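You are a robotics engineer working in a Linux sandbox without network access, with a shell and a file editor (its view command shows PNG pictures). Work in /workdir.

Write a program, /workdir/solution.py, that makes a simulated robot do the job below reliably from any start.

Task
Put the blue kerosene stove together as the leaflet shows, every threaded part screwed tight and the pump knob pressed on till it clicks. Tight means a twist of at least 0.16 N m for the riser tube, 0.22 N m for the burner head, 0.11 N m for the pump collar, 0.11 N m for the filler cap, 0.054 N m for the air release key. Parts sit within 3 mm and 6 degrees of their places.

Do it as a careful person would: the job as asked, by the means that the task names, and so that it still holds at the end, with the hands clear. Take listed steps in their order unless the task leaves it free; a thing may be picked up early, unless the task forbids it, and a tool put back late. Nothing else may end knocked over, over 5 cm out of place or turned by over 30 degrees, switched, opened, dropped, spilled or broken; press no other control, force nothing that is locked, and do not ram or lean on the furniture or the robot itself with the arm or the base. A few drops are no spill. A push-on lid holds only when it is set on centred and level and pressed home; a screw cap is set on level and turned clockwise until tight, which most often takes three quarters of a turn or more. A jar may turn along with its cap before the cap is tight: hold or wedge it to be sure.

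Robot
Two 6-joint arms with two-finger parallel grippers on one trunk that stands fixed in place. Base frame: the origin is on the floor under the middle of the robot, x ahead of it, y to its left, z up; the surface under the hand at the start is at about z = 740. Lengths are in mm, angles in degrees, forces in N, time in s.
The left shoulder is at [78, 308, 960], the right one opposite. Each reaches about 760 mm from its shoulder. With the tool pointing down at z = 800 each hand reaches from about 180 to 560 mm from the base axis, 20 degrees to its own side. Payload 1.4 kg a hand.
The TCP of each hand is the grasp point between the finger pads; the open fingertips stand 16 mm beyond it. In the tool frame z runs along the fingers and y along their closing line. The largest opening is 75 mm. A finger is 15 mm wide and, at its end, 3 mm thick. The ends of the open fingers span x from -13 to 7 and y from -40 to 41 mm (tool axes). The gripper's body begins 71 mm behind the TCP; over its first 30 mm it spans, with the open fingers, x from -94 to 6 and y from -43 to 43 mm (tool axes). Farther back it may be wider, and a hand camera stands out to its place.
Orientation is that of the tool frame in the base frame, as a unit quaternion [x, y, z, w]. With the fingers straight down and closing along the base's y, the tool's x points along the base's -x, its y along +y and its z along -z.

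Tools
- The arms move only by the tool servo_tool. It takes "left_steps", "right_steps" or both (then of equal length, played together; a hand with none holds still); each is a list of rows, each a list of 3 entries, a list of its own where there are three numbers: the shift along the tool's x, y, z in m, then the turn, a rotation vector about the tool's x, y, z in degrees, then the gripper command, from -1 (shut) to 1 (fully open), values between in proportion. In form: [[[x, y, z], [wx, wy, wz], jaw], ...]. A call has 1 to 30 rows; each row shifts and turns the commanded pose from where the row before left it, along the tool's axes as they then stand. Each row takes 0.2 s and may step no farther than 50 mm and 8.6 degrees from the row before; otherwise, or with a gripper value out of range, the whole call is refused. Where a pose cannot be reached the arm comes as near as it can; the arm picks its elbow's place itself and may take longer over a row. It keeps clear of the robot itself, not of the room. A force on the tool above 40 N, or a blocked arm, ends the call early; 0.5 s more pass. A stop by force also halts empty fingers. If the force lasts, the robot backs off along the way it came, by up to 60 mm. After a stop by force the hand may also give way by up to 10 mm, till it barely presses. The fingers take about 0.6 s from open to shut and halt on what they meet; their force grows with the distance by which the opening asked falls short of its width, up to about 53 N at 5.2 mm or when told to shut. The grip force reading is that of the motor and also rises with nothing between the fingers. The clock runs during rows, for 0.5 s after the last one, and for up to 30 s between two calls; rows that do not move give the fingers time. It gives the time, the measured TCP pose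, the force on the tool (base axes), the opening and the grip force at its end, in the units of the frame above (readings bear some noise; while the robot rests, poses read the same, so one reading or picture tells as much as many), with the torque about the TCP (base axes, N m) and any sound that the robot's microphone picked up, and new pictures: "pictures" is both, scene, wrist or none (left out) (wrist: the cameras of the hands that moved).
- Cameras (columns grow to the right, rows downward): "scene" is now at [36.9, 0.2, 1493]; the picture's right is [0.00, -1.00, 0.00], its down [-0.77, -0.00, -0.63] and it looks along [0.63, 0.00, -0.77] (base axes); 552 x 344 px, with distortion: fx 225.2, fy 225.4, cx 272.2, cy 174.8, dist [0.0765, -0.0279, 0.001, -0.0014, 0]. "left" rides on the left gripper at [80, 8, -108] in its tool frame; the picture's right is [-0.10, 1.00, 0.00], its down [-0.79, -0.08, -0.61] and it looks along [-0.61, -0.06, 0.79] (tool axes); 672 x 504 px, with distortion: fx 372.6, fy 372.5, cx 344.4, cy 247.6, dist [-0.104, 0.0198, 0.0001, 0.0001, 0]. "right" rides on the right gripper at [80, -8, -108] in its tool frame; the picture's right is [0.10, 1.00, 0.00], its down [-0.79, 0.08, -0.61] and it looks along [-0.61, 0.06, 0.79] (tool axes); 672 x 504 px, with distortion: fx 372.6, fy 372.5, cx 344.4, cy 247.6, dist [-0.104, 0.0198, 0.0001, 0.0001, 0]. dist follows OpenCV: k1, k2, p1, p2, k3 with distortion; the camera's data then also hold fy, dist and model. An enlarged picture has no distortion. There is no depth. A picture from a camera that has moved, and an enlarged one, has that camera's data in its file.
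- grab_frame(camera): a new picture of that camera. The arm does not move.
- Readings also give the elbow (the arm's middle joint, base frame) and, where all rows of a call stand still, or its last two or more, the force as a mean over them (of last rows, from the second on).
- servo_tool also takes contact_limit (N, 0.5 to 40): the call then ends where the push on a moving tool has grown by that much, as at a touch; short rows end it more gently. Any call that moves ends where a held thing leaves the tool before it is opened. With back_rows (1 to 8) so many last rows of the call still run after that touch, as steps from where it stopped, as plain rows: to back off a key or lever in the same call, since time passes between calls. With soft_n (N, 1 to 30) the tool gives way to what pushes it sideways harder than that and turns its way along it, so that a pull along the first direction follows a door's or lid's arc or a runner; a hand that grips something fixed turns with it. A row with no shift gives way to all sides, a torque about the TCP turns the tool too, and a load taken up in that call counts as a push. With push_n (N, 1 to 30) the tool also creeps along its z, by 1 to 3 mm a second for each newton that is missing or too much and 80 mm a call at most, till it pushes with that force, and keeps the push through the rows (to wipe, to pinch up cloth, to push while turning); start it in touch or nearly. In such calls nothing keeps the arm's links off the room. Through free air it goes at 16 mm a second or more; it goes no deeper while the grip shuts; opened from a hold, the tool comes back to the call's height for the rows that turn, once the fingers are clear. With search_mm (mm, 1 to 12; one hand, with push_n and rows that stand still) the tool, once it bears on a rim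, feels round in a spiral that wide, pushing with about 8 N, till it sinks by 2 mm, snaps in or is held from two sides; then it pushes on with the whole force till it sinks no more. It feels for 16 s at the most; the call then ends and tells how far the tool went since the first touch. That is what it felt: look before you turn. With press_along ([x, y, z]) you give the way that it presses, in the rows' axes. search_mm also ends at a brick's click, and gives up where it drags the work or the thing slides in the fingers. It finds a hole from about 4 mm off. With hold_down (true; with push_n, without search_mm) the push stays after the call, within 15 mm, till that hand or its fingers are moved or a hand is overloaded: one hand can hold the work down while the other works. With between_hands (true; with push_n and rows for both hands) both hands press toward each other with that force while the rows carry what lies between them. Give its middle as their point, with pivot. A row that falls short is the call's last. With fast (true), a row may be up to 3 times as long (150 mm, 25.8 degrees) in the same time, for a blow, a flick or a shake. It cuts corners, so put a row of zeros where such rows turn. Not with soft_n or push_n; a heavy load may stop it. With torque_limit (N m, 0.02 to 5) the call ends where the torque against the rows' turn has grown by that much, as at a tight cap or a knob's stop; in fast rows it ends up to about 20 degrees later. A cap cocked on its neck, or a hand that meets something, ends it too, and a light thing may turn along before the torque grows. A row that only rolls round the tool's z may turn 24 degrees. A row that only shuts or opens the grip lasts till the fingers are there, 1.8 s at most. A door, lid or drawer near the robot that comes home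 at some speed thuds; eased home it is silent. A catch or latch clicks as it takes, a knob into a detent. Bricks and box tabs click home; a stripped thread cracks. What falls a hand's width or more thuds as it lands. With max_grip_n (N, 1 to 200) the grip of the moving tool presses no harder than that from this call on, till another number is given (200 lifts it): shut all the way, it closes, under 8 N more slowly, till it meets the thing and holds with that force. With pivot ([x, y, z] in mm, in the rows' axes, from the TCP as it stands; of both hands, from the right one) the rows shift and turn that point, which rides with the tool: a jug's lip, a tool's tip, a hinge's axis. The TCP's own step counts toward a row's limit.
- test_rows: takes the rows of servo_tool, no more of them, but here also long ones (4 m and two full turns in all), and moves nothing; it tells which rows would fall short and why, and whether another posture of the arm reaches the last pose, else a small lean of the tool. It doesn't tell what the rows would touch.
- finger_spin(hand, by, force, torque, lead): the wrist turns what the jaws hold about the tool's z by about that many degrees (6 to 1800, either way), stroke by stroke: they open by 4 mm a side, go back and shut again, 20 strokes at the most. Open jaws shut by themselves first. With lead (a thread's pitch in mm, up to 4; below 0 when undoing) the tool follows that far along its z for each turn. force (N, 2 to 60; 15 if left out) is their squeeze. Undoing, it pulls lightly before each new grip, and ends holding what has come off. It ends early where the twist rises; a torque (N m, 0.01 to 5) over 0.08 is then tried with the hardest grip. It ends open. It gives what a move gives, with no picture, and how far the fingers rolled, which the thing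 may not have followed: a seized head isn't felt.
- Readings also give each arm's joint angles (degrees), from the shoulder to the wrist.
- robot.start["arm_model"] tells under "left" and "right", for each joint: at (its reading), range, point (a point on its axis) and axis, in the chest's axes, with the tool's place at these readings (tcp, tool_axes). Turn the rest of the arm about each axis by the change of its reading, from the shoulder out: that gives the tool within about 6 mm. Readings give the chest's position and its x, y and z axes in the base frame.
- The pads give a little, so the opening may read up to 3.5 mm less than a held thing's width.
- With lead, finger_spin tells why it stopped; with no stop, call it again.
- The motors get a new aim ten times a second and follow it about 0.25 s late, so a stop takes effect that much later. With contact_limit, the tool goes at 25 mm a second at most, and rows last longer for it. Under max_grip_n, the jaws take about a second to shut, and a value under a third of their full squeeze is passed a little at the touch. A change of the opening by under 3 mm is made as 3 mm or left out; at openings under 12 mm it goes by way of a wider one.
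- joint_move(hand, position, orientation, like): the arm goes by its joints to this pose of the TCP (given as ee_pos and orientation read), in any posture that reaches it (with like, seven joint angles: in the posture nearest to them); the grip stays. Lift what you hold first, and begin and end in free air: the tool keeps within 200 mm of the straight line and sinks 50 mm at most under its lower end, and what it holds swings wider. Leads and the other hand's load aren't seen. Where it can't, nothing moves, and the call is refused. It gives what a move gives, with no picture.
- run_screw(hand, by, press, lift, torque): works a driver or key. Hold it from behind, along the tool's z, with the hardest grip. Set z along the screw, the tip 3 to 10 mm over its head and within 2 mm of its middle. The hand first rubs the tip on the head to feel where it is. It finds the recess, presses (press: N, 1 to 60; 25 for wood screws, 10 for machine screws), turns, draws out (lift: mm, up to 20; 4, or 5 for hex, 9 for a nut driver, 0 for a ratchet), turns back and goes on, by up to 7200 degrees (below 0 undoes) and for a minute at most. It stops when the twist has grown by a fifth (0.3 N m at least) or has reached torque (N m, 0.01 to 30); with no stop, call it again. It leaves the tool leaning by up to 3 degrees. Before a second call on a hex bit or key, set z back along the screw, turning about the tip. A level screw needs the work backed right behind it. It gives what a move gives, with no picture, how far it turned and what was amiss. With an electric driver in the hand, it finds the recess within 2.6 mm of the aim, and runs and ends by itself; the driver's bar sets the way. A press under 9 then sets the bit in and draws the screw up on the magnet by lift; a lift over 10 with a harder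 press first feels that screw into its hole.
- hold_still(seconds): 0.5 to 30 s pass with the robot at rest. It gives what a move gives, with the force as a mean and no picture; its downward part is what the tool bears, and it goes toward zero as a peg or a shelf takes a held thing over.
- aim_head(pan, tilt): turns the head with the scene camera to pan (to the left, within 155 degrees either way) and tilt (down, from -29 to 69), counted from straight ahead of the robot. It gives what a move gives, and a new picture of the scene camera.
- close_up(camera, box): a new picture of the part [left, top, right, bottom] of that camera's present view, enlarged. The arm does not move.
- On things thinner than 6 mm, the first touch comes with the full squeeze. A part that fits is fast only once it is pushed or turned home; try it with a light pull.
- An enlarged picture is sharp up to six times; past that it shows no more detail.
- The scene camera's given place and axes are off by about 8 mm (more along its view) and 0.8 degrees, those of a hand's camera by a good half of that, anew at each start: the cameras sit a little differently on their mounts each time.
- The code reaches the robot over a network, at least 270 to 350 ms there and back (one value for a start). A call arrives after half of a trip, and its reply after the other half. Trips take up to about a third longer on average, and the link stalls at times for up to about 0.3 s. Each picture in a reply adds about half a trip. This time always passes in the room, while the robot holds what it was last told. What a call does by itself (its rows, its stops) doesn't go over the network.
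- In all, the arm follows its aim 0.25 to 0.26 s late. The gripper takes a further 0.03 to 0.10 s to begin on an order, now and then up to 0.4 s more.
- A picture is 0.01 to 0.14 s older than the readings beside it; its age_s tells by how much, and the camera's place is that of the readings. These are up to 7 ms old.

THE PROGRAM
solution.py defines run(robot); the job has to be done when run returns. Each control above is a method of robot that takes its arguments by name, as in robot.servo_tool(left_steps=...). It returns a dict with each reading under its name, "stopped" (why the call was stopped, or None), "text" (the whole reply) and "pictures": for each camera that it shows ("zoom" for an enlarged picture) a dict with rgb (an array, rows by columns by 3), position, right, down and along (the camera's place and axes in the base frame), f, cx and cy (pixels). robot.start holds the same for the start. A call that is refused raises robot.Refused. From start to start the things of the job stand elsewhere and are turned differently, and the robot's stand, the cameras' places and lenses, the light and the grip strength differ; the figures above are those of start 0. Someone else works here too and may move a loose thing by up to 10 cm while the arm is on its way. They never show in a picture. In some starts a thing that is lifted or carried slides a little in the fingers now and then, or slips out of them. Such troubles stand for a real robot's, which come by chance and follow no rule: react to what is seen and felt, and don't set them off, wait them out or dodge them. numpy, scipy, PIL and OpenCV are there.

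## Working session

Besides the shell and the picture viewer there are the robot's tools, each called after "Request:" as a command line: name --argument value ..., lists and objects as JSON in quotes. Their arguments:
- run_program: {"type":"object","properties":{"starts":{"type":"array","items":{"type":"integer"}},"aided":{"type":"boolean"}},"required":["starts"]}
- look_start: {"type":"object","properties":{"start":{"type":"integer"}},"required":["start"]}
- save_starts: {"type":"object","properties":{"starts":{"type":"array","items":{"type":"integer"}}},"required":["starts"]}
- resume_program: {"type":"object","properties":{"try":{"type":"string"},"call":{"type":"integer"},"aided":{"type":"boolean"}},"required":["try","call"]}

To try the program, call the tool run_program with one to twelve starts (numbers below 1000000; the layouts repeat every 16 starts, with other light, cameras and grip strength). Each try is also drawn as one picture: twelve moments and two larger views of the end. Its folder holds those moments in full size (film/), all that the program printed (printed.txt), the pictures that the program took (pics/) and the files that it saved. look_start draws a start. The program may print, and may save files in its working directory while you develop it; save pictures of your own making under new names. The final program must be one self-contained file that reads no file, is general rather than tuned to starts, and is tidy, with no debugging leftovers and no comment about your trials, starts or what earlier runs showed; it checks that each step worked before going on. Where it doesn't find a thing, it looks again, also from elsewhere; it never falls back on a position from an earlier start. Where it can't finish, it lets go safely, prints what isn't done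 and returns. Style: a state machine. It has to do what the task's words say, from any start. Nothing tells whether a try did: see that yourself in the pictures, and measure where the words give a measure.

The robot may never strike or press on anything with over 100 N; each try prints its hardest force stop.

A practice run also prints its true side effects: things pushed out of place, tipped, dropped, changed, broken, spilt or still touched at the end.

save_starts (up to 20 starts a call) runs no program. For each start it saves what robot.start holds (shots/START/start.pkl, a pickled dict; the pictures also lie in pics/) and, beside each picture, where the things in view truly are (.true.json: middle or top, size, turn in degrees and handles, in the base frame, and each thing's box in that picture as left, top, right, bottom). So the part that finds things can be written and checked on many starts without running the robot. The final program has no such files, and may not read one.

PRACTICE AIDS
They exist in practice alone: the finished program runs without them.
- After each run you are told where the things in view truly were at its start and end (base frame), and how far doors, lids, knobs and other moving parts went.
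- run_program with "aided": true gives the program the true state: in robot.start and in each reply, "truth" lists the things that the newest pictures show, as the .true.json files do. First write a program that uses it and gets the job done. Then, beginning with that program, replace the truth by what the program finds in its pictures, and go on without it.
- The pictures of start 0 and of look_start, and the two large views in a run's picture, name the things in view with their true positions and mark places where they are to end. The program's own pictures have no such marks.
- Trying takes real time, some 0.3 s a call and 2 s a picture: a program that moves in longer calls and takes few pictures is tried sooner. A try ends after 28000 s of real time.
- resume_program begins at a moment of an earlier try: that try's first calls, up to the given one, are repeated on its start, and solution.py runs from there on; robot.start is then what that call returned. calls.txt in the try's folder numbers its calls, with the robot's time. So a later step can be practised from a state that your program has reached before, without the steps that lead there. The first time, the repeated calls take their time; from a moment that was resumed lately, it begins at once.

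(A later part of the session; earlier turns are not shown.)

```bash
cd /workdir && ls && wc -l src/*.py && cat xp3.py | head -120
```

```text
__pycache__
an1.py
an2.py
an3.py
an4.py
an5.py
bias.py
build.py
calls.py
col1.py
devlog.py
devtap.py
dv.py
dv2.py
ed.py
exp.py
exp2.py
far.py
fin.py
fit2.py
fit_finger.py
fit_part.py
fit_tank.py
ih.py
ih2.py
ih3.py
ih4.py
ih5.py
ih6.py
inh.py
ins.sh
j0.py
jl.py
kn.py
leg3.py
leg4.py
lg.sh
lib0.py
m0.txt
m13.txt
mock.py
mont.py
mover.py
ov.py
pa.py
pics
r0.txt
r1.txt
ral.py
reach.py
refit.py
rg.py
rod.py
rp.py
runs
shots
shv.py
sl2.py
slips.py
solution.py
src
src_017
src_018
src_021
src_022
src_023
src_024
src_025
src_026
start0
t1.py
t13.py
t2.py
tankmv.py
th.py
tl.py
tp.py
tr.py
trk.py
ts1.py
tw.py
unused.py
v
why.py
xp1.py
xp2.py
xp3.py
xp4.py
yawt.py
yawt2.py
    98 src/a_geom.py
   326 src/b_vision.py
   260 src/c_models.py
   147 src/c_search.py
    58 src/d_chain.py
   184 src/e_arm.py
    51 src/f_belief.py
   226 src/g_bench.py
   250 src/h_hand.py
   319 src/i_plans.py
   193 src/j_skills.py
   415 src/k_fitting.py
   395 src/l_job.py
  2922 total
import traceback, devlog, os
GROUPS=[SEATS[:5],SEATS[5:9],SEATS[9:11],SEATS[11:]]
def verdict(f,v):
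    t=DEV.truth(f.name,f.seat.local[:2,3])
    ok=t!='-' and norm(t[1]-f.seat.local[:2,3])<2.5 and t[2]<f.seat.local[2,3]+f.seat.entry-1.2
    DEV.say(' VERDICT',f.name,bool(v),'truly',bool(ok))
def run(robot):
    devlog.Log.limit=2200 if 'mock' not in os.getcwd() else 4000; robot=DEV.begin(robot); job=Job(robot)
    DEV.hooks.update(verdict=verdict)
    for _ in range(4):
        try:
            try: job.run()
            except Exception: DEV.say(traceback.format_exc())
            job.finish()
        except devlog.Cut: DEV.say('CUT'); break
        except Exception: DEV.say(traceback.format_exc())
        if not job.seats or job.stage not in (job.fetch,job.check): break
        bad=next(g for g in GROUPS if job.seat in g); DEV.say('SKIP',job.seat.kind.name)
        job.seats=[s for s in job.seats if s not in bad]; job.setbacks=0; job.stage=job.fetch
```

```bash
cd /workdir && cat src/c_search.py && cat src/g_bench.py
```

```text
from c_models import *


# ---------------------------------------------------------------------------
# Searching a picture for loose parts
# ---------------------------------------------------------------------------

FLOORS = TABLE + vec(0, 9.4, 104)
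GOOD_MATCH = 0.6


class Match(Thing):
    """A place where a picture may show a kind of part."""

    def __init__(self, kind, frame, quality):
        super().__init__(kind, frame)
        self.quality = quality


def ranked(matches):
    return sorted(matches, key=lambda match: -match.quality)


def pixel_grid(middle, count, step):
    line = np.arange(-count, count + 1) * step
    return np.stack(np.meshgrid(line + middle[0], line + middle[1]), -1)


class Search:
    """Looks for the shapes of parts among the colours of a view, leaving out what the bodies in hidden cover.

    A part that has fallen may also lie on the tank.
    """

    def __init__(self, view, hidden, on_tank=False):
        self.view, self.hidden, self.grounds = view, hidden, (WOOD, BLUE) if on_tank else (WOOD,)
        pixels = np.stack(np.meshgrid(np.arange(2, view.width, 4), np.arange(2, view.height, 4)), -1)
        material = cast(hidden, view.eye, view.rays(pixels), TABLE)[1].reshape(pixels.shape[:2])
        clear = cv2.erode(np.isin(material, self.grounds).astype(np.float32), np.ones((3, 3)))
        self.clear = cv2.resize(clear, (view.width, view.height))
        self.clear[[0, -1]] = self.clear[:, [0, -1]] = 0

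    def spots(self, kind):
        """Places on the ground where a patch of the kind's colour shows, and how wide each patch is."""
        view = self.view
        mask = (view.likeness[kind.material] * self.clear > 0.5).astype(np.uint8)
        _, _, boxes, middles = cv2.connectedComponentsWithStats(cv2.morphologyEx(mask, cv2.MORPH_CLOSE, np.ones((3, 3))))
        for box, pixel in zip(boxes[1:], middles[1:]):
            floor = TABLE
            if BLUE in self.grounds and box[4] > 20:
                ray = view.rays(pixel)
                behind = view.eye[2] + cast(self.hidden, view.eye, ray, TABLE)[0][0] * ray[0, 2]
                floor = FLOORS[np.argmin(abs(FLOORS - behind))]
            point = view.on_level(pixel, floor + kind.middle[2])[0]
            scale = norm(point - view.eye) / view.focal[0]
            if box[4] * scale ** 2 > 0.3 * kind.radius ** 2 and max(box[2:4]) * scale < 6 * kind.reach + 120:
                yield point - UP * kind.middle[2], max(box[2:4]) * scale

    def shows(self, thing):
        """Whether the thing would be in plain sight where it is thought to be."""
        middle, radius = thing.middle, thing.kind.radius
        points = middle + [0.7 * radius * toward(angle) for angle in range(0, 360, 45)]
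        steep = unit(self.view.eye - middle)[2] > 0.55 and (middle - self.view.eye) @ self.view.frame[:3, 2] > 40
        return steep and sample(self.clear, self.view.project(points)).mean() > 0.8

    def match(self, kind, frame, span):
        """The best match of the kind within span of frame."""
        view, middle = self.view, apply(frame, kind.middle)
        centre, scale = view.project(middle), view.focal[0] / ((middle - view.eye) @ view.frame[:3, 2])
        step = kind.reach * scale / 22
        inner, outer = pixel_grid(centre, 28, step), pixel_grid(centre, 29 + int(span * scale / step), step)
        drawn = cast([(kind.shapes, frame)], view.eye, view.rays(inner), TABLE - 0.5)[1].reshape(inner.shape[:2])
        body = (drawn > WOOD).astype(np.float32)
        margin = 3 if step > 0.8 else 5
        ring = cv2.dilate(body, np.ones((margin + 4,) * 2)) - cv2.dilate(body, np.ones((margin,) * 2))
        clear = sample(self.clear, outer)

        def total(mask, material=None):
            image = clear if material is None else sample(view.likeness[material], outer) * clear
            return cv2.matchTemplate(image, mask.astype(np.float32), cv2.TM_CCORR)
        shown = {material: total(drawn == material) for material in set(np.unique(drawn)) & set(view.likeness) - {WOOD}}
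        weights = {material: (np.maximum(area, 0) + 1) ** -0.5 for material, area in shown.items()}
        filled = sum(total(drawn == material, material) * weights[material] for material in shown)
        filled = filled / (sum(shown[material] * weights[material] for material in shown) + 0.1)
        around, ground = total(ring) + 1, sum(total(ring, material) for material in self.grounds)
        spilt = (0.6 * total(ring, kind.material) + 0.4 * (around - ground)) / around
        share = total(body) / (body.sum() + 1)
        quality = (filled - spilt) * (0.85 + 0.15 * share) * (share > 0.45)
        best = np.array(np.unravel_index(quality.argmax(), quality.shape))
        found = view.on_level(centre + (best[::-1] - (len(quality) - 1) / 2) * step, middle[2])[0]
        return Match(kind, shifted(frame, found - middle), quality.max())

    def closest(self, kind, place, span, yaw=None):
        """The best match about a place, near that yaw or at any."""
        step = 5 if kind.reach > 5 * kind.radius else 15
        yaws = np.arange(0, max(kind.period, 1), step) if yaw is None else [yaw]
        best = ranked(self.match(kind, flat_pose(place, yaw) @ pose(-kind.middle * (1, 1, 0)), span) for yaw in yaws)[0]
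        for spread in (0.4 * step, 0.2 * step) if kind.period else (0,):
            trials = [best.frame @ flat_pose((0, 0, 0), yaw) for yaw in {-spread, 0, spread}]
            best = ranked(self.match(kind, trial, 0.2 * kind.reach) for trial in trials)[0]
        return best

    def candidates(self, kinds, near=None, within=150.0):
        """Matches of these kinds, the best first."""
        return ranked(self.closest(kind, place, max(width / 2 - kind.radius, 0) + 0.5 * kind.reach)
                      for kind in kinds for place, width in self.spots(kind)
                      if (near is None or norm((place - near)[:2]) < within + width / 2) and 150 < place[0] < 950)


def aligned(view, thing, others):
    """The pose in which the edges of a thing with a wing, lugs or a bright rod show best."""
    kind = thing.kind
    fitted = fit_body([view], kind.shapes, thing.frame, [5, 5, 2, 1, 1, 5], 6, TABLE, others).frame

    def clarity(frame):
        edges = Edges(view, kind.shapes, frame, view.gripper + others, TABLE, 3, 3)
        return edges.targets(np.zeros(len(edges.pixels)), 2.0)[1].mean() if len(edges.pixels) else 0
    pivot = apply(fitted, kind.shapes[0].middle)
    best = max((nudged(fitted, np.r_[0, 0, 0, yaw * UP], pivot) for yaw in wrap(np.arange(0, kind.period, 3), kind.period)),
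               key=clarity)
    DEV.say('align', kind.name, wrap(yaw_of(best) - yaw_of(thing.frame)))  # dev
    return standing([*best[:2, 3], yaw_of(best)], thing.place[2])


def distinct(matches):
    """The best few matches, each at a place of its own."""
    kept = []
    for match in ranked(matches):
        if all(norm(match.middle - other.middle) > 18 for other in kept):
            kept.append(match)
    return kept[:3]


def share_out(offers, eye, taken=()):
    """From offers (part, matches), the best choice of at most one match per part, no two on the same patch."""
    if not offers:
        return 0.0, {}
    (part, matches), rest = offers[0], offers[1:]
    best = share_out(rest, eye, taken)
    for match in matches:
        middle, radius = match.middle, match.kind.radius
        if match.quality > GOOD_MATCH and all(norm(np.cross(middle - other, unit(middle - eye))) > 0.6 * (radius + size)
                                              for other, size in taken):
            worth, chosen = share_out(rest, eye, (*taken, (middle, radius)))
            if worth + match.quality - 0.3 > best[0]:
                best = worth + match.quality - 0.3, {**chosen, part: match}
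    return best
from f_belief import *


# ---------------------------------------------------------------------------
# The things on the table
# ---------------------------------------------------------------------------

FIRM_KINDS = (RISER, CUP, HEAD, FILLER_CAP, COLLAR)
HEAD_AIMS = ((0, 56), (-25, 50), (25, 50), (0, 66), (0, 42))
TRUNK = np.array([(0, y, 1500, 148) for y in (-50, 0, 50)], float)
TILES = [vec(x, y, TABLE + 20) for y in (-290, 340) for x in (380, 650)]


class Trouble(Exception):
    """A step did not work out."""


def zoomed(robot, camera, lens, at, magnify):
    half = vec(lens.width, lens.height) / magnify / 2
    middle = np.clip(lens.project(at), half, vec(lens.width, lens.height) - half)
    box = [int(round(edge)) for edge in np.r_[middle - half, middle + half]]
    return View(robot.close_up(camera=camera, box=box)['pictures']['zoom'])


def table_sides(view):
    """How far the table's top reaches to the right and to the left, by its colour."""
    across = np.arange(-640, 641, 8)
    points = [[(x, y, TABLE) for x in range(380, 760, 12)] for y in across]
    bare = sample(view.likeness[WOOD], view.project(points)).mean(1) > 0.25
    return max(across[~bare & (across < -450)], default=-640), min(across[~bare & (across > 450)], default=640)


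class Tank(Thing):
    """The tank's place (x, y, yaw) is among the unknowns of the belief."""

    def __init__(self, belief, frame):
        super().__init__(TANK, frame)
        self.belief = belief
        self.loosen(15, 4, frame)

    def loosen(self, shift, turning, frame=None):
        frame = self.frame if frame is None else frame
        self.unknowns = self.belief.add([*frame[:2, 3], yaw_of(frame)], [shift, shift, turning])

    @property
    def frame(self):
        return standing(self.belief.values[self.unknowns])


class Bench:
    """The things on the table, as far as they are known."""

    def __init__(self, robot):
        self.robot, self.belief = robot, Belief()
        self.tank = self.rack = None
        self.parts = [Thing(kind, np.eye(4), known=False) for kind in LOOSE_KINDS]
        self.scene_error, self.sides = np.zeros(3), None

    @property
    def things(self):
        return [thing for thing in (self.tank, self.rack, *self.parts) if thing and thing.known]

    @property
    def loose(self):
        return [part for part in self.parts if part.known and part.carrier is None]

    @property
    def missing(self):
        return [part for part in self.parts if not part.known]

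    def load_of(self, carrier):
        return [part for part in self.parts if part.carrier is carrier]

    def posts(self, without=()):
        return np.vstack([TRUNK] + [thing.posts for thing in self.things if thing not in without])

    def bodies(self, without=()):
        return [(thing.kind.shapes, thing.frame) for thing in self.things if thing not in without]

    def overview(self, aim):
        view = View(self.robot.aim_head(pan=aim[0], tilt=aim[1])['pictures']['scene'])
        view.frame = shifted(view.told, -self.scene_error)
        DEV.view(view, self)  # dev
        return view

    def tile(self, wide, middle, across=720):
        magnify = wide.width * norm(middle - wide.eye) / (wide.focal[0] * across)
        view = zoomed(self.robot, 'scene', wide, middle, min(magnify, 6))
        view.frame = shifted(view.told, -self.scene_error)
        DEV.view(view, self)  # dev
        return view

    def find_tank(self, wide):
        for match in Search(wide, []).candidates([TANK])[:1]:
            view = self.tile(wide, match.middle, 520)
            fit = fit_body([view], TANK.shapes, match.frame, [10, 10, 0.1, 0.01, 0.01, 4], 18, TABLE)
            if match.quality > 0.3 and fit.support > 0.45:
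                self.tank = Tank(self.belief, fit.frame)
        return bool(self.tank)

    def find_rack(self, views):
        """Look for the rack with what stands in it."""
        rack, load = self.rack, self.load_of(self.rack) if self.rack else []
        kind = loaded_rack([part.local for part in load if part.kind is LEG] if rack else RACK_LEGS)
        searches = [Search(view, view.gripper + self.bodies([rack, *load, *self.loose])) for view in views]
        matches = ranked(match for search in searches for match in search.candidates([kind], rack and rack.place, 220))
        if not matches or matches[0].quality < GOOD_MATCH:
            return False
        if not rack:
            self.rack = Thing(RACK, matches[0].frame)
            self.parts += [Thing(LEG, local, self.rack) for local in RACK_LEGS] + [Thing(PLUNGER, RACK_PLUNGER, self.rack)]
        self.rack.set(matches[0].frame)
        return True

    def survey(self, aim, parts):
        """Search the whole table for these parts with the head's camera, and for the tank and the rack if need be."""
        wide = self.overview(aim)
        self.sides = self.sides or table_sides(wide)
        if self.tank or self.find_tank(wide):
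            views = [self.tile(wide, middle) for middle in TILES]
            if not self.rack:
                self.find_rack(views)
            self.discover(views, parts)

    def discover(self, views, parts):
        """Search views from one place for these parts, wherever they may be."""
        searches = [Search(view, view.gripper + self.bodies(self.loose), any(part.fallen for part in parts)) for view in views]
        self.adopt([(part, distinct(match for search in searches for match in search.candidates(part.ways)))
                    for part in parts], views[0].eye)

    def adopt(self, offers, eye):
        """Give the parts the best of the matches on offer; returns those that have got one."""
        others = [(part.middle, part.kind.radius) for part in self.loose if part not in dict(offers)]
        chosen = share_out(offers, eye, others)[1]
        DEV.say('adopt', [(p.kind.name[-6:], m[0].kind.angle if m else 0, round(float(m[0].quality), 2) if m else 0, round(norm(chosen[p].place - p.place)) if p in chosen else None) for p, m in offers])  # dev
        for part, match in chosen.items():
            part.set(match.frame, match.kind)
        return list(chosen)

    def realign(self, before):
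        """Carry the head camera's findings along with the tank, which it had seen at before."""
        error = before[:3, 3] - self.tank.place
        self.scene_error += error
        for thing in (self.rack, *self.loose):
            thing.set(shifted(thing.frame, -error))

    def refresh(self, view, wanted=None):
        """Bring the places of the loose parts in a hand's view up to date; returns those that it shows."""
        on_tank = bool(wanted) and (wanted.fallen or wanted.place[2] > TABLE + 1)
        search, offers = Search(view, view.gripper + self.bodies(self.loose), on_tank), []
        for part in self.loose:
            shows = search.shows(part) and norm(part.place - view.eye) < 480
            if shows or part is wanted:
                matches = [search.closest(part.kind, part.place, 22, yaw_of(part.frame))]
                if matches[0].quality < 0.75:
                    matches += [Match(match.kind, match.frame, match.quality - 0.05)
                                for match in search.candidates(part.ways, part.place)]
                offers.append((part, distinct(matches)))
        return self.adopt(offers, view.eye)

    def tell_apart(self, view, part):
        """The filler cap and the pump collar look alike from afar; swap the two if this is the other one."""
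        twin = next((other for other in self.load_of(None) if {other.kind, part.kind} == {FILLER_CAP, COLLAR}), None)
        if twin:
            search = Search(view, view.gripper + self.bodies(self.loose), part.place[2] > TABLE + 1)
            collar, cap = (search.closest(kind, part.place, 8).quality for kind in (COLLAR, FILLER_CAP))
            DEV.say('twins', part.kind.name, collar, cap)  # dev
            if collar < cap - 0.2 if part.kind is COLLAR else collar > cap - 0.03:
                part.kind, twin.kind = twin.kind, part.kind

    def recognise(self, view, part):
        """Tell from close by in which way a part that has fallen rests."""
        search, others = Search(view, view.gripper + self.bodies(self.loose), True), self.bodies([part])
        matches = [search.closest(way, part.place, 0.6 * way.reach) for way in part.ways]
        if part.kind.upright is PLUNGER:
            matches[-1].set(aligned(view, matches[-1], others))
        else:
            matches += [search.closest(match.kind, match.place, 6, yaw_of(match.frame) + 180)
                        for match in matches if match.kind.period == 360]
        fits = {match: fit_body([view], match.kind.shapes, match.frame, [3, 3, 1, 2, 2, 5], 3, TABLE, others)
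                for match in matches if match.quality > ranked(matches)[0].quality - 0.25}
        best = max(fits, key=lambda match: match.quality + 0.0012 * fits[match].evidence + 0.01 * (not match.kind.angle))
        DEV.say('recognise', part.kind.name, best.kind.angle, [(m.kind.angle, round(yaw_of(m.frame)), m.quality, f.clarity, round(f.evidence)) for m, f in fits.items()], DEV.truth(part.kind.name, apply(inverse(self.tank.frame), part.place)[:2]))  # dev
        part.set(standing([*best.place[:2], yaw_of(fits[best].frame)], part.place[2]), best.kind)

    def sight(self, thing, views, shift=4.0, turning=5.0):
        """Fit a thing that stands still in views from one place, and learn from it about the arm."""
        view, middle, floor = views[0], pose(thing.kind.middle), thing.place[2]
        frozen, camera = view.frame, view.place
        load = [part for part in self.load_of(thing) if part.kind in ((LEG,) if thing is self.rack else FIRM_KINDS)]
        shapes = thing.kind.shapes + [Moved(shape, part.local) for part in load for shape in part.kind.shapes]
        unknowns = thing.unknowns if thing is self.tank else self.belief.add(
            [*thing.place[:2], yaw_of(thing.frame)], [50, 50, 20 if thing.kind.period else 0.01])

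        def predict(values):
            return frozen @ inverse(camera(values)) @ standing(values[unknowns], floor) @ middle
        index = np.r_[view.unknowns, unknowns]
        guess = predict(self.belief.values)
        if thing is self.tank:
            doubt = self.belief.doubt(predict, index)
            reach = max(2.5 * math.sqrt(np.trace(doubt[:3, :3])), 5)
        else:
            doubt = self.belief.doubt(predict, view.unknowns)
            doubt += np.diag(vec(shift, shift, 0, 0, 0, turning * bool(thing.kind.period)) ** 2)
            reach = 1.5 * shift
        others = self.bodies([thing, *load])
        fit = fit_body(views, shapes, guess @ inverse(middle), 4 * doubt, reach, TABLE, others, guess[:3, 3])
        if fit.support < 0.8 and thing in (self.tank, self.rack):
            bolder = fit_body(views, shapes, guess @ inverse(middle), 36 * doubt, 3 * reach, TABLE, others, guess[:3, 3])
            fit = bolder if bolder.support > fit.support + 0.1 else fit
        DEV.say('sight', thing.kind.name, round(reach, 1), twist_between(guess, fit.frame @ middle), round(fit.support, 2), fit.count)  # dev
        if fit.support > 0.5:
            self.belief.observe(predict, index, fit.frame @ middle, fit.information)
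            if thing is not self.tank:
                thing.set(standing(self.belief.values[unknowns], floor))
            return fit

    def sight_tank(self, views):
        """Fit the tank, searching the first view for it if it is not where it was."""
        fit = self.sight(self.tank, views)
        if not fit:
            matches = Search(views[0], views[0].gripper).candidates([TANK], self.tank.place, 300)
            if matches and matches[0].quality > 0.45:
                self.tank.loosen(10, 4, matches[0].frame)
                fit = self.sight(self.tank, views)
        return fit
```

```bash
cd /workdir && cat src/j_skills.py && cat src/l_job.py
```

```text
from i_plans import *


# ---------------------------------------------------------------------------
# Taking, putting down and hauling
# ---------------------------------------------------------------------------

def sight_rack(bench, view):
    return bench.sight(bench.rack, [view], 6) or bench.find_rack([view]) and bench.sight(bench.rack, [view])


def sight_before_grasp(grasp):
    """Go before the part and look at it; False if it is so unlike what was thought that the grasp must be chosen anew."""
    hand, part, planned = grasp.hand, grasp.thing, grasp.tool
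    bench, kind = hand.bench, part.kind
    hand.travel(grasp.before(grasp.back), grasp.jaw)
    view = hand.look()
    if part.carrier is bench.rack:
        found = sight_rack(bench, view)
    else:
        bench.tell_apart(view, part)
        found = part in bench.refresh(view, part)
        if found and part.kind.period and part.kind.upright in (RING, KEY, PLUNGER):
            part.set(aligned(view, part, bench.bodies([part])))
        found = found and bench.sight(part, [view])
    if not found:
        if part.carrier is None:
            part.lose()
        raise Trouble(f'the {part.kind.name} is not where it was')
    change = twist_between(planned, grasp.tool)
    DEV.say('before', hand.side, part.kind.name, grasp.pitch, hand.joints[5], change)  # dev
    return part.kind is kind and norm(change[:3]) < 20 and norm(change[3:]) < 15 and hand.reaches(grasp.tool)


def has_hold(hand, width):
    return max(width - 4.5, 2) < hand.width < width + 2.5


def check_hold(hand, width):
    if not has_hold(hand, width):
        raise Trouble(f'the fingers stand at {hand.width} mm instead of {width}')


def raise_grip(hand, grasp):
    """Grip a little higher; fingertips that reach down to the ring's plate hold it less firmly than its lug alone."""
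    higher = apply(hand.frame, PINCH) + 2.5 * UP
    hand.let_go(grasp.jaw)
    hand.point_wrist(hand.fine_joints(PINCH, higher))
    hand.shut()
    DEV.say('raised', hand.width, apply(hand.frame, PINCH) - higher)  # dev


def take(grasp, error=np.eye(4), lift=True):
    """Close in on a part and grip it; error carries the grasp from where it is believed to where it is tried."""
    hand, part, goal = grasp.hand, grasp.thing, error @ grasp.tool
    rise = grasp.lifted[:3, 3] - grasp.tool[:3, 3]
    hand.follow(hand.line(goal @ pose((14 - grasp.back) * UP), 8))
    sunk = TABLE - apply(goal, hand.outline(grasp.jaw)[:, :3])[:, 2].min()
    hand.place_at(shifted(goal, (sunk + 4.5) * (sunk > -2) * UP), PINCH, 2.0, 10)
    if sunk > -2:
        hand.press(hand.line(shifted(goal, max(sunk - 0.5, 0) * UP), 2.5), 0)
    hand.shut()
    DEV.say('shut', hand.width, hand.miss(goal, PINCH), DEV.truth(part.kind.name, apply(inverse(hand.bench.tank.frame), part.place)[:2]))  # dev
    for _ in range(2):
        if part.kind is RING and hand.width > grasp.width + 1:
            raise_grip(hand, grasp)
    if not has_hold(hand, grasp.width):
        part.misses.append(goal)
        part.doubt()
        raise Trouble(f'the fingers have missed the {part.kind.name}')
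    slip = twist_between(pose(PINCH), inverse(hand.frame) @ goal @ pose(PINCH)) * vec(1, 0, 1, 0, 1, 0)
    part.kind, part.local, part.carrier, part.fallen = part.kind.upright, nudged(grasp.grip, slip, PINCH), hand, False
    if lift:
        hand.go(shifted(hand.frame, rise), step=12)
        check_hold(hand, grasp.width)
        DEV.hook('taken', grasp)  # dev


def withdraw(hand, distance=50.0):
    """Back away from what stands between the open fingers."""
    ways = (shifted(hand.frame, distance * UP), hand.frame @ pose(-distance * UP))
    hand.go(next((tool for tool in ways if hand.reaches(tool)), ways[-1]), step=14)


def lower_onto(hand, frame):
    """Bring the held part to this pose on the table, and press it down lightly."""
    above, near, below = (shifted(frame, height * UP) @ inverse(hand.held.local) for height in (35, 8, -2))
    hand.travel(above)
    hand.press(hand.line(near, 12) + hand.line(below, 4, start=near), 1.0)
    DEV.say('lowered', hand.held.place - frame[:3, 3])  # dev
    if hand.held.place[2] > frame[2, 3] + 15:
        raise Trouble(f'the {hand.held.kind.name} does not get down to the table')


def put_down(grasp, frame):
    hand, part = grasp.hand, grasp.thing
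    lower_onto(hand, frame)
    part.lay(part.frame)
    hand.let_go(grasp.width + 20)
    withdraw(hand, grasp.back - 5)
    DEV.say('put', part.kind.name, round(lean_of(frame)), part.place, DEV.truth(part.kind.name, apply(inverse(hand.bench.tank.frame), part.place)[:2]))  # dev


def set_aside(grasp):
    """Put a held part down wherever there is room; it is to be looked at again."""
    for spot in free_spots(grasp.hand, grasp.thing)[:60:3]:
        for goal in landings(grasp, spot, grasp.rest)[:1]:
            put_down(grasp, goal)
            grasp.thing.fallen = True
            return
    raise Trouble(f'there is no room for the {grasp.thing.kind.name}')


def stand_up(grasp, frame, grips):
    """Stand a long part on the table, and swing the hand up over it while the fingers hold it only loosely."""
    hand, part = grasp.hand, grasp.thing
    lower_onto(hand, frame)
    hand.shut(max_grip_n=4)
    hand.bear([hand.joints_for(frame @ inverse(grip)) for grip in grips], -1.5 * UP, PINCH)
    hand.shut(max_grip_n=200)
    check_hold(hand, grasp.width)
    part.local = shifted(grips[-1], (inverse(hand.frame) @ frame - grips[-1])[2, 3] * UP)
    grasp.grip, grasp.rest = part.local, np.eye(4)
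    DEV.say('stood', twist_between(grips[-1], inverse(hand.frame) @ frame), DEV.truth(part.kind.name, apply(inverse(hand.bench.tank.frame), part.place)[:2]))  # dev
    hand.go(shifted(hand.frame, 25 * UP), step=12)


def rake(hand, stroke):
    hand.travel(stroke[0], 0)
    hand.go(stroke[1], step=6)
    hand.follow(hand.line(stroke[-1], 6, start=stroke[1]))
    hand.go(shifted(hand.frame, 40 * UP), 30)


def play_together(orders_of, jaw=None):
    counts = np.max([hand.row_counts(orders) for hand, orders in orders_of.items()], 0)
    return play_rows({hand: hand.rows(orders, jaw, counts) for hand, orders in orders_of.items()})


def grip_tank(bench, haul):
    list(haul.grips)[1].park()
    for hand, local in haul.grips.items():
        hand.travel(bench.tank.frame @ local @ pose(-45 * UP), 45)
        tank = hand.locate_tank([hand.look()])
        if norm(bench.tank.place - haul.at(0)[:3, 3]) > 15:
            raise Trouble('the tank is not where it was')
        hand.place_at(tank @ local, PINCH, 2.5, 12)
    play_together({hand: [hand.order] * 2 for hand in haul.grips}, 0)
    DEV.say('tank grips', [hand.width for hand in haul.grips])  # dev
    for hand, width in zip(haul.grips, (16.7, 22)):
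        check_hold(hand, width)


def drag_tank(bench, haul):
    """Slide the tank along its way with both hands, each pulling as hard as it must to keep up.

    The right hand, high up on the drum, lifts as it pulls, so that the tank does not tip.
    """
    grips = {hand: inverse(haul.at(0)) @ hand.frame for hand in haul.grips}
    forces = {hand: vec(0, 0, 1 if hand.sign > 0 else 5) for hand in grips}

    def tool(hand, part):
        return shifted(haul.tool(hand, grips[hand], part), 2 * UP)
    done = 0.0
    for step in range(24):
        misses = {hand: hand.miss(tool(hand, done), PINCH) for hand in grips}
        worst = max(norm(miss) for miss in misses.values())
        if min(hand.width for hand in grips) < 8 or done == 1 and (worst < 8 or step > 16):
            break
        ahead = min(1, done + np.clip(60 - 2 * worst, 0, min(48, 12 + 12 * step)) / haul.length)
        orders = {}
        for hand, force in forces.items():
            force += 0.7 * hand.force_for(misses[hand])
            force[:2] *= min(1, (8 if hand.sign > 0 else 12) / (norm(force[:2]) + 1e-9))
            force[2] = np.clip(force[2], -2 if hand.sign > 0 else 0.8 * norm(force[:2]), 14)
            path = [hand.joints_for(tool(hand, part)) for part in np.linspace(done, ahead, 5)[1:]]
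            orders[hand] = [joints + hand.sag + hand.load_for(joints, force) for joints in path]
        going = play_together(orders)
        DEV.say('drag', float(ahead), list(forces.values()), list(misses.values()), DEV.truth('tank'))  # dev
        if not going:
            break
        done = ahead
    play_together({hand: np.linspace(hand.order, hand.joints_for(shifted(hand.frame, -2 * UP)) + hand.sag, 5)[1:]
                   for hand in grips})
    held = [hand.frame @ inverse(haul.tool(hand, grip, done)) @ haul.at(done) for hand, grip in grips.items() if hand.width > 8]
    bench.tank.loosen(10, 4, held[0] if held else None)


def release_tank(left, right):
    play_together({hand: [hand.joints + hand.sag] * 3 for hand in (left, right)}, 50)
    withdraw(left, 60)
    left.park()
    withdraw(right, 60)
from k_fitting import *


# ---------------------------------------------------------------------------
# The job, as a state machine: each state does one step and returns the next state
# ---------------------------------------------------------------------------

SEATS = [Seat(RISER, pose(29.6 * UP), 9, 10, 2.5, turns=1440, squeeze=22),
         Seat(CUP, pose(75.2 * UP), 11.7, 10, 3.2),
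         Seat(HEAD, pose(78 * UP), 9, 10, 3.2, turns=1455, squeeze=15),
         Seat(INNER_CAP, pose(111.5 * UP), 12.3, 6, 4.5),
         Seat(OUTER_CAP, pose(111.5 * UP), 6.8, 6, 4.5, peg=True, clear=18),
         *(Seat(LEG, SOCKETS[index] @ pose(-33.8 * UP), 33.8, 10, 4.5, peg=True, drop=22, push=1.2) for index in (2, 0, 1)),
         Seat(RING, pose(153.4 * UP), 10.5, 0, 0),
         Seat(FILLER_CAP, pose(NECK - 12 * UP), 12, 5, 5, turns=1080, squeeze=23),
         Seat(KEY, pose(NECK + 4.8 * UP), 7.2, 7, 2.5, turns=1080, squeeze=14),
         Seat(PLUNGER, pose(BARREL - 62 * UP), 63.5, 8, 4.5, peg=True, drop=25, landing=2, push=1.2),
         Seat(COLLAR, pose(BARREL - 11 * UP), 11, 6, 3, turns=1080, squeeze=23, clear=49),
         Seat(KNOB, pose(BARREL + 29 * UP), 9, 10, 2.5)]
LOOKOUTS = [vec(x, y, TABLE) for y in (-460, -260, -60, 60, 260, 460) for x in (330, 580)]
CHECK_SIDES = ((-70, 0, 5), (70, 0, 5), (20, 20, 5), (-20, -20, 5))
MOST_STATES, MOST_SETBACKS, MOST_MOVES, MOST_HAULS = 400, 8, 12, 4


class Job:
    """Stage is the state to come back to after a setback or a side task."""

    def __init__(self, robot):
        self.robot, self.bench = robot, Bench(robot)
        self.left, self.right = self.hands = [Hand(robot, side, self.bench) for side in SIDES]
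        self.seats = list(SEATS)
        self.stage = self.survey
        self.haul = self.grasp = self.fitting = None
        self.setbacks = self.hauls = 0
        self.drawbacks, self.moves, self.laid_out, self.fitted = {}, Counter(), [], []

    def run(self):
        state = self.stage
        for _ in range(MOST_STATES):
            DEV.say('STATE', state.__name__)  # dev
            try:
                state = state()
            except (Trouble, self.robot.Refused, np.linalg.LinAlgError) as trouble:
                print(f'Setback: {trouble}')
                DEV.say('SETBACK', repr(trouble)[:200])  # dev
                self.setbacks += 1
                state = self.recover if self.setbacks <= MOST_SETBACKS else None
            if state is None:
                return

    # Helpers

    @property
    def seat(self):
        return self.seats[0]

    def begin(self, stage):
        self.stage, self.setbacks = stage, 0
        return stage

    def parts_for(self, seat):
        return [part for part in self.bench.parts if part.kind.upright is seat.kind and part.known and part not in self.fitted]

    def fitter_of(self, part):
        return self.left if part.kind.upright in (RING, LEG) else self.right

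    def use(self, hand):
        """Get the other hand out of this one's way."""
        for other in self.hands:
            if other is not hand:
                other.park()
        return hand

    def look_round(self, hand, views):
        """Look at the tank from several places; returns how often it showed."""
        point, count = self.bench.tank.middle, 0
        for view in views:
            if self.use(hand).visit(point, *view):
                view = hand.look()
                count += bool(self.bench.sight_tank([view]))
                if self.hauls:
                    self.bench.refresh(view)
        return count

    def scan(self, points):
        """Look at these places on the table with the hands' cameras, for as long as parts are missing."""
        for point in points:
            hand = nearest_first(self.hands, point)[0]
            if self.bench.missing and self.use(hand).visit(point, 330):
                self.bench.discover([hand.look()], self.bench.missing)

    def pick(self, grasp):
        """Take a part, after a setback a little higher or lower; False if it has moved and the plan is void."""
        self.grasp, self.fitting = grasp, None
        self.use(grasp.hand)
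        if not sight_before_grasp(grasp):
            return False
        take(grasp, pose((0, 3, 0, -3)[self.setbacks % 4] * (not grasp.thing.kind.angle) * UP))
        return True

    def relay(self, part, taker, keep_off=NO_POSTS):
        """Take a step toward having a loose part upright and within the taker's easy reach; False if there is none."""
        self.moves[part] += 1
        if self.moves[part] > MOST_MOVES:
            return False
        plan = turning_plan(self.hands, part, keep_off) or relay_plan(self.hands, part, taker, keep_off)
        if plan and self.pick(plan[0]):
            put_down(*plan)
        return bool(plan)

    def look_closely(self, hand, part):
        """A view of a loose part from close by, or None if the hand cannot get there."""
        roll = (0, 50, -50)[self.setbacks % 3]
        if any(self.use(hand).visit(part.middle, max(distance, 3 * part.kind.reach), roll) for distance in (190, 260, 330)):
            view = hand.look()
            if part not in self.bench.refresh(view, part):
                part.lose()
                raise Trouble(f'the {part.kind.name} is not where it seemed to be')
            return view

    def draw_in(self, part):
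        """Rake in a part that is too far off to be gripped; False if it is not, or if that cannot be done."""
        hand = nearest_first(self.hands, part.place)[0]
        if norm((part.place - hand.base)[:2]) < 470 or grasps(hand, part):
            return False
        view = self.look_closely(hand, part)
        if view:
            self.bench.sight(part, [view])
        stroke = rake_plan(hand, part)
        if stroke:
            rake(hand, stroke)
            part.lose()
        return bool(stroke)

    def bring_near(self, part):
        """Take a step toward having a loose part handy; False if there is none."""
        taker = self.fitter_of(part)
        if part.carrier or self.moves[part] > MOST_MOVES or is_handy(taker, part):
            return False
        return self.relay(part, taker) or self.draw_in(part)

    def can_work_at(self, seat):
        """Whether the tank stands so that a hand can reach this seat with its part."""
        if seat.kind in LONG_KINDS:
            return any(grasp_for_seat(self.hands, part, seat) for part in self.parts_for(seat))
        part = Thing(seat.kind, np.eye(4))
        ways = (Grasp(self.fitter_of(part), part, *seat.kind.holds[0], pitch) for pitch in seat.pitches)
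        return any(seatings(grasp.hand, part, seat, grasp.grip, grasp.width) for grasp in ways)

    def in_place(self, frame):
        """Whether a part sits well; the ring, which nothing centres, is held to a closer measure while tries are left."""
        miss, kind = frame[:3, 3] - self.seat.local[:3, 3], self.seat.kind
        play = 2.4 if kind is RING and self.setbacks < 5 else 3
        return norm(miss[:2]) < play and miss[2] < (4.5 if kind is LEG else 3) and lean_of(frame) < 6

    # States that get things ready

    def survey(self):
        """Find the things on the table with the head's camera."""
        for hand in self.hands:
            hand.jump(hand.parking)
        for aim in HEAD_AIMS:
            if not self.bench.rack or self.bench.missing:
                self.bench.survey(aim, self.bench.load_of(None))
        if not self.bench.rack:
            raise Trouble('the tank or the rack is not in sight')
        return self.begin(self.calibrate)

    def calibrate(self):
        """Learn where each hand's fingers and camera truly are."""
        before = self.bench.tank.frame
        for hand in self.hands:
            for across in (300, 380, 220):
                self.use(hand).travel(pose((330, hand.sign * across, 985), tool_axes(0)), 50)
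                if hand.find_fingers(hand.look()):
                    break
            if not self.look_round(hand, ((330, 0), (300, -hand.sign * 50))):
                raise Trouble(f'the tank does not show to the {hand.side} hand')
        self.bench.realign(before)
        if self.use(self.left).visit(apply(self.bench.rack.frame, 40 * UP), 330):
            sight_rack(self.bench, self.left.look())
        hardest = next(seat for seat in SEATS if seat.kind is LEG)
        self.drawbacks = {place: drawback(place, self.left, hardest) for place in WORK_PLACES}
        DEV.say('drawbacks', list(self.drawbacks.values()))  # dev
        return self.begin(self.clear_way)

    def clear_way(self):
        """Plan the tank's way to where both hands can work on it, and take away what stands there."""
        plan = haul_plan(self.bench, *self.hands, self.drawbacks)
        if not plan:
            self.look_round(self.left, ((300, 40), (300, -40)))
            raise Trouble('there is no way to bring the tank within reach')
        self.haul, in_way = plan
        DEV.say('haul', self.haul.place, self.haul.bow, [part.kind.name for part in in_way])  # dev
        for part in sorted(in_way, key=lambda part: norm(part.place - self.right.base)):
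            if any(self.relay(part, taker, self.haul.swept) for taker in (self.fitter_of(part), self.left)):
                return self.resume
        return self.move_tank

    def move_tank(self):
        grip_tank(self.bench, self.haul)
        self.hauls += 1
        drag_tank(self.bench, self.haul)
        release_tank(*self.hands)
        for hand in self.hands[::-1]:
            self.look_round(hand, ((270, -80), (250, 0, 0, 10), (270, 80)))
        DEV.say('tank', self.bench.tank.place, yaw_of(self.bench.tank.frame), DEV.truth('tank'), [self.can_work_at(seat) for seat in self.seats])  # dev
        if all(map(self.can_work_at, self.seats)) or self.hauls >= MOST_HAULS:
            return self.begin(self.lay_out)
        if norm((self.bench.tank.place - self.haul.at(1)[:3, 3])[:2]) < 10:
            self.drawbacks[self.haul.place] += 100
        return self.clear_way

    def lay_out(self):
        """While the stove is low, bring near the parts that no hand could take straight to their seats."""
        for seat in self.seats:
            for part in self.parts_for(seat):
                if part.carrier is None and part.kind is not RING and part not in self.laid_out:
                    if not grasp_for_seat(self.hands, part, seat) and self.bring_near(part):
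                        return self.resume
                    self.laid_out.append(part)
        return self.begin(self.fetch)

    # States that fit one part

    def fetch(self):
        """Pick up the next part, or first get it to where and how it can be picked up."""
        if not self.seats:
            return None
        DEV.say('=====', self.seat.kind.name)  # dev
        parts = self.parts_for(self.seat)
        if not parts:
            return self.search
        for part in parts:
            grasp = grasp_for_seat(self.hands, part, self.seat)
            if grasp:
                return self.insert if self.pick(grasp) else self.fetch
        part = next((part for part in parts if not part.carrier), parts[0])
        plan = raising_plan(self.hands, part, self.seat)
        if plan and self.pick(plan[0]):
            stand_up(*plan)
            return self.insert
        if plan or self.bring_near(part):
            return self.resume
        raise Trouble(f'the {part.kind.name} is out of reach')

    def insert(self):
        self.fitting = Fitting(self.grasp, self.seat)
        self.fitting.insert()
        self.stage = self.check
        return self.screw if self.seat.threaded else self.release

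    def screw(self):
        self.fitting.screw()
        return self.release

    def release(self):
        self.stage = self.check
        self.fitting.release()
        return self.check

    def check(self):
        """See that the part sits in its place, a large one from three sides.

        The plunger's bright rod does not show well; it was felt into the barrel.
        """
        hand, part = self.fitting.hand, self.fitting.part
        if part.kind is PLUNGER:
            return self.tick_off
        views = stove_views(hand, part)
        seen = None if part.kind.large else seen_on_stove(self.bench, part, views)
        if seen is None or not self.in_place(seen):
            visits = (side for side in CHECK_SIDES if any(hand.visit(part.middle, way, *side) for way in (240, 280, 330)))
            views += [view for _ in islice(visits, 2) for view in stove_views(hand, part)]
            found = seen_on_stove(self.bench, part, views)
            seen = seen if found is None else found
        if seen is None:
            part.lose()
            self.stage = self.fetch
            raise Trouble(f'the {part.kind.name} is not on the stove')
        if self.in_place(seen) and self.fitting.secure:
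            return self.tick_off
        part.local = seen
        return self.take_again

    def tick_off(self):
        self.fitted.append(self.fitting.part)
        self.seats.pop(0)
        return self.begin(self.fetch)

    def take_again(self):
        """Grip a part that is on the stove but not home, to screw it on or to set it in anew."""
        hand, part, seat = self.fitting.hand, self.fitting.part, self.seat
        self.setbacks += 1
        self.grasp = grasp_for_seat([hand], part, seat)
        if not self.grasp or self.setbacks > MOST_SETBACKS:
            raise Trouble(f'the {part.kind.name} does not sit well')
        miss = part.local[:3, 3] - seat.local[:3, 3]
        engaged = seat.threaded and miss[2] < seat.entry - 2.5 and norm(miss[:2]) < 3.5
        hand.travel(self.grasp.before(self.grasp.back), self.grasp.jaw)
        view = hand.look()
        if part.kind is RING:
            yaw = yaw_of(aligned(view, part, self.bench.bodies([part]))) - yaw_of(part.frame)
            part.local = part.local @ flat_pose((0, 0, 0), wrap(yaw, RING.period))
        error = hand.locate_tank([view]) @ inverse(self.bench.tank.frame)
        frame = error @ part.frame
        self.stage = self.check
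        take(self.grasp, error, lift=not engaged)
        if not engaged:
            self.stage = self.fetch
            return self.insert
        self.fitting = Fitting(self.grasp, seat, frame, self.fitting.turned)
        return self.screw

    # States that deal with setbacks

    def recover(self):
        """Get the hands into a known state: a large part is tried again as it is held, a small one is taken anew."""
        for hand in self.hands:
            if hand.held and self.fitting:
                firm = has_hold(hand, self.grasp.width)
                if firm and self.seat.kind.large:
                    return self.insert
                if not firm and self.fitting.over_seat:
                    return self.release
            self.empty(hand)
        return self.resume

    def empty(self, hand):
        """Put down what the hand still holds. A part that slips out just above its hole in the rack drops back in."""
        part, grasp, rack = hand.held, self.grasp, self.bench.rack
        if part and hand.width > 2:
            set_aside(grasp)
        elif part and grasp.carrier is rack and norm((part.frame - rack.frame @ grasp.origin)[:2, 3]) < 12:
            part.local, part.carrier, part.fallen = grasp.origin, rack, True
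        elif part:
            part.lose()
        if hand.jaw == 0:
            hand.let_go(hand.width + 22)
            withdraw(hand)
        hand.send(hand.rows([hand.order]), max_grip_n=200)

    def resume(self):
        """Take up the stage again, once it is known where and how each part lies that has fallen."""
        fallen = [part for part in self.bench.load_of(None) if part.fallen]
        if not fallen:
            return self.stage
        return self.examine if all(part.known for part in fallen) else self.search

    def search(self):
        """Look for missing parts: where they were last, then with the head's camera, then all over with the hands'."""
        bench, missing = self.bench, self.bench.missing
        self.scan([part.place for part in missing if part.fallen])
        for aim in HEAD_AIMS[:3]:
            if bench.missing:
                for hand in self.hands:
                    hand.park()
                bench.survey(aim, bench.missing)
        self.scan(LOOKOUTS)
        if bench.missing == missing:
            self.setbacks += 2
            for part in missing:
                part.fallen = True
            raise Trouble('nowhere in sight: ' + ', '.join(part.kind.name for part in missing))
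        return self.resume

    def examine(self):
        """Look closely at a part that has fallen, to see how it rests."""
        part = next(part for part in self.bench.loose if part.fallen)
        hand = nearest_first(self.hands, part.place)[0]
        if self.look_closely(hand, part):
            self.bench.recognise(hand.look(part.middle, np.clip(70 / part.kind.reach, 1, 2.5)), part)
        part.fallen = False
        return self.resume

    def finish(self):
        """Leave the hands empty and clear of the work, and tell what is not done."""
        for hand in self.hands:
            try:
                self.empty(hand)
                hand.park()
            except (Trouble, self.robot.Refused) as trouble:
                print(f'The {hand.side} hand could not be parked: {trouble}')
        if self.seats:
            print('Not done: ' + ', '.join(seat.kind.name for seat in self.seats))
        else:
            print('The stove is put together.')


def run(robot):
    robot = DEV.begin(robot)  # dev
    job = Job(robot)
    DEV.hook('job', job)  # dev
    job.run()
    job.finish()
```

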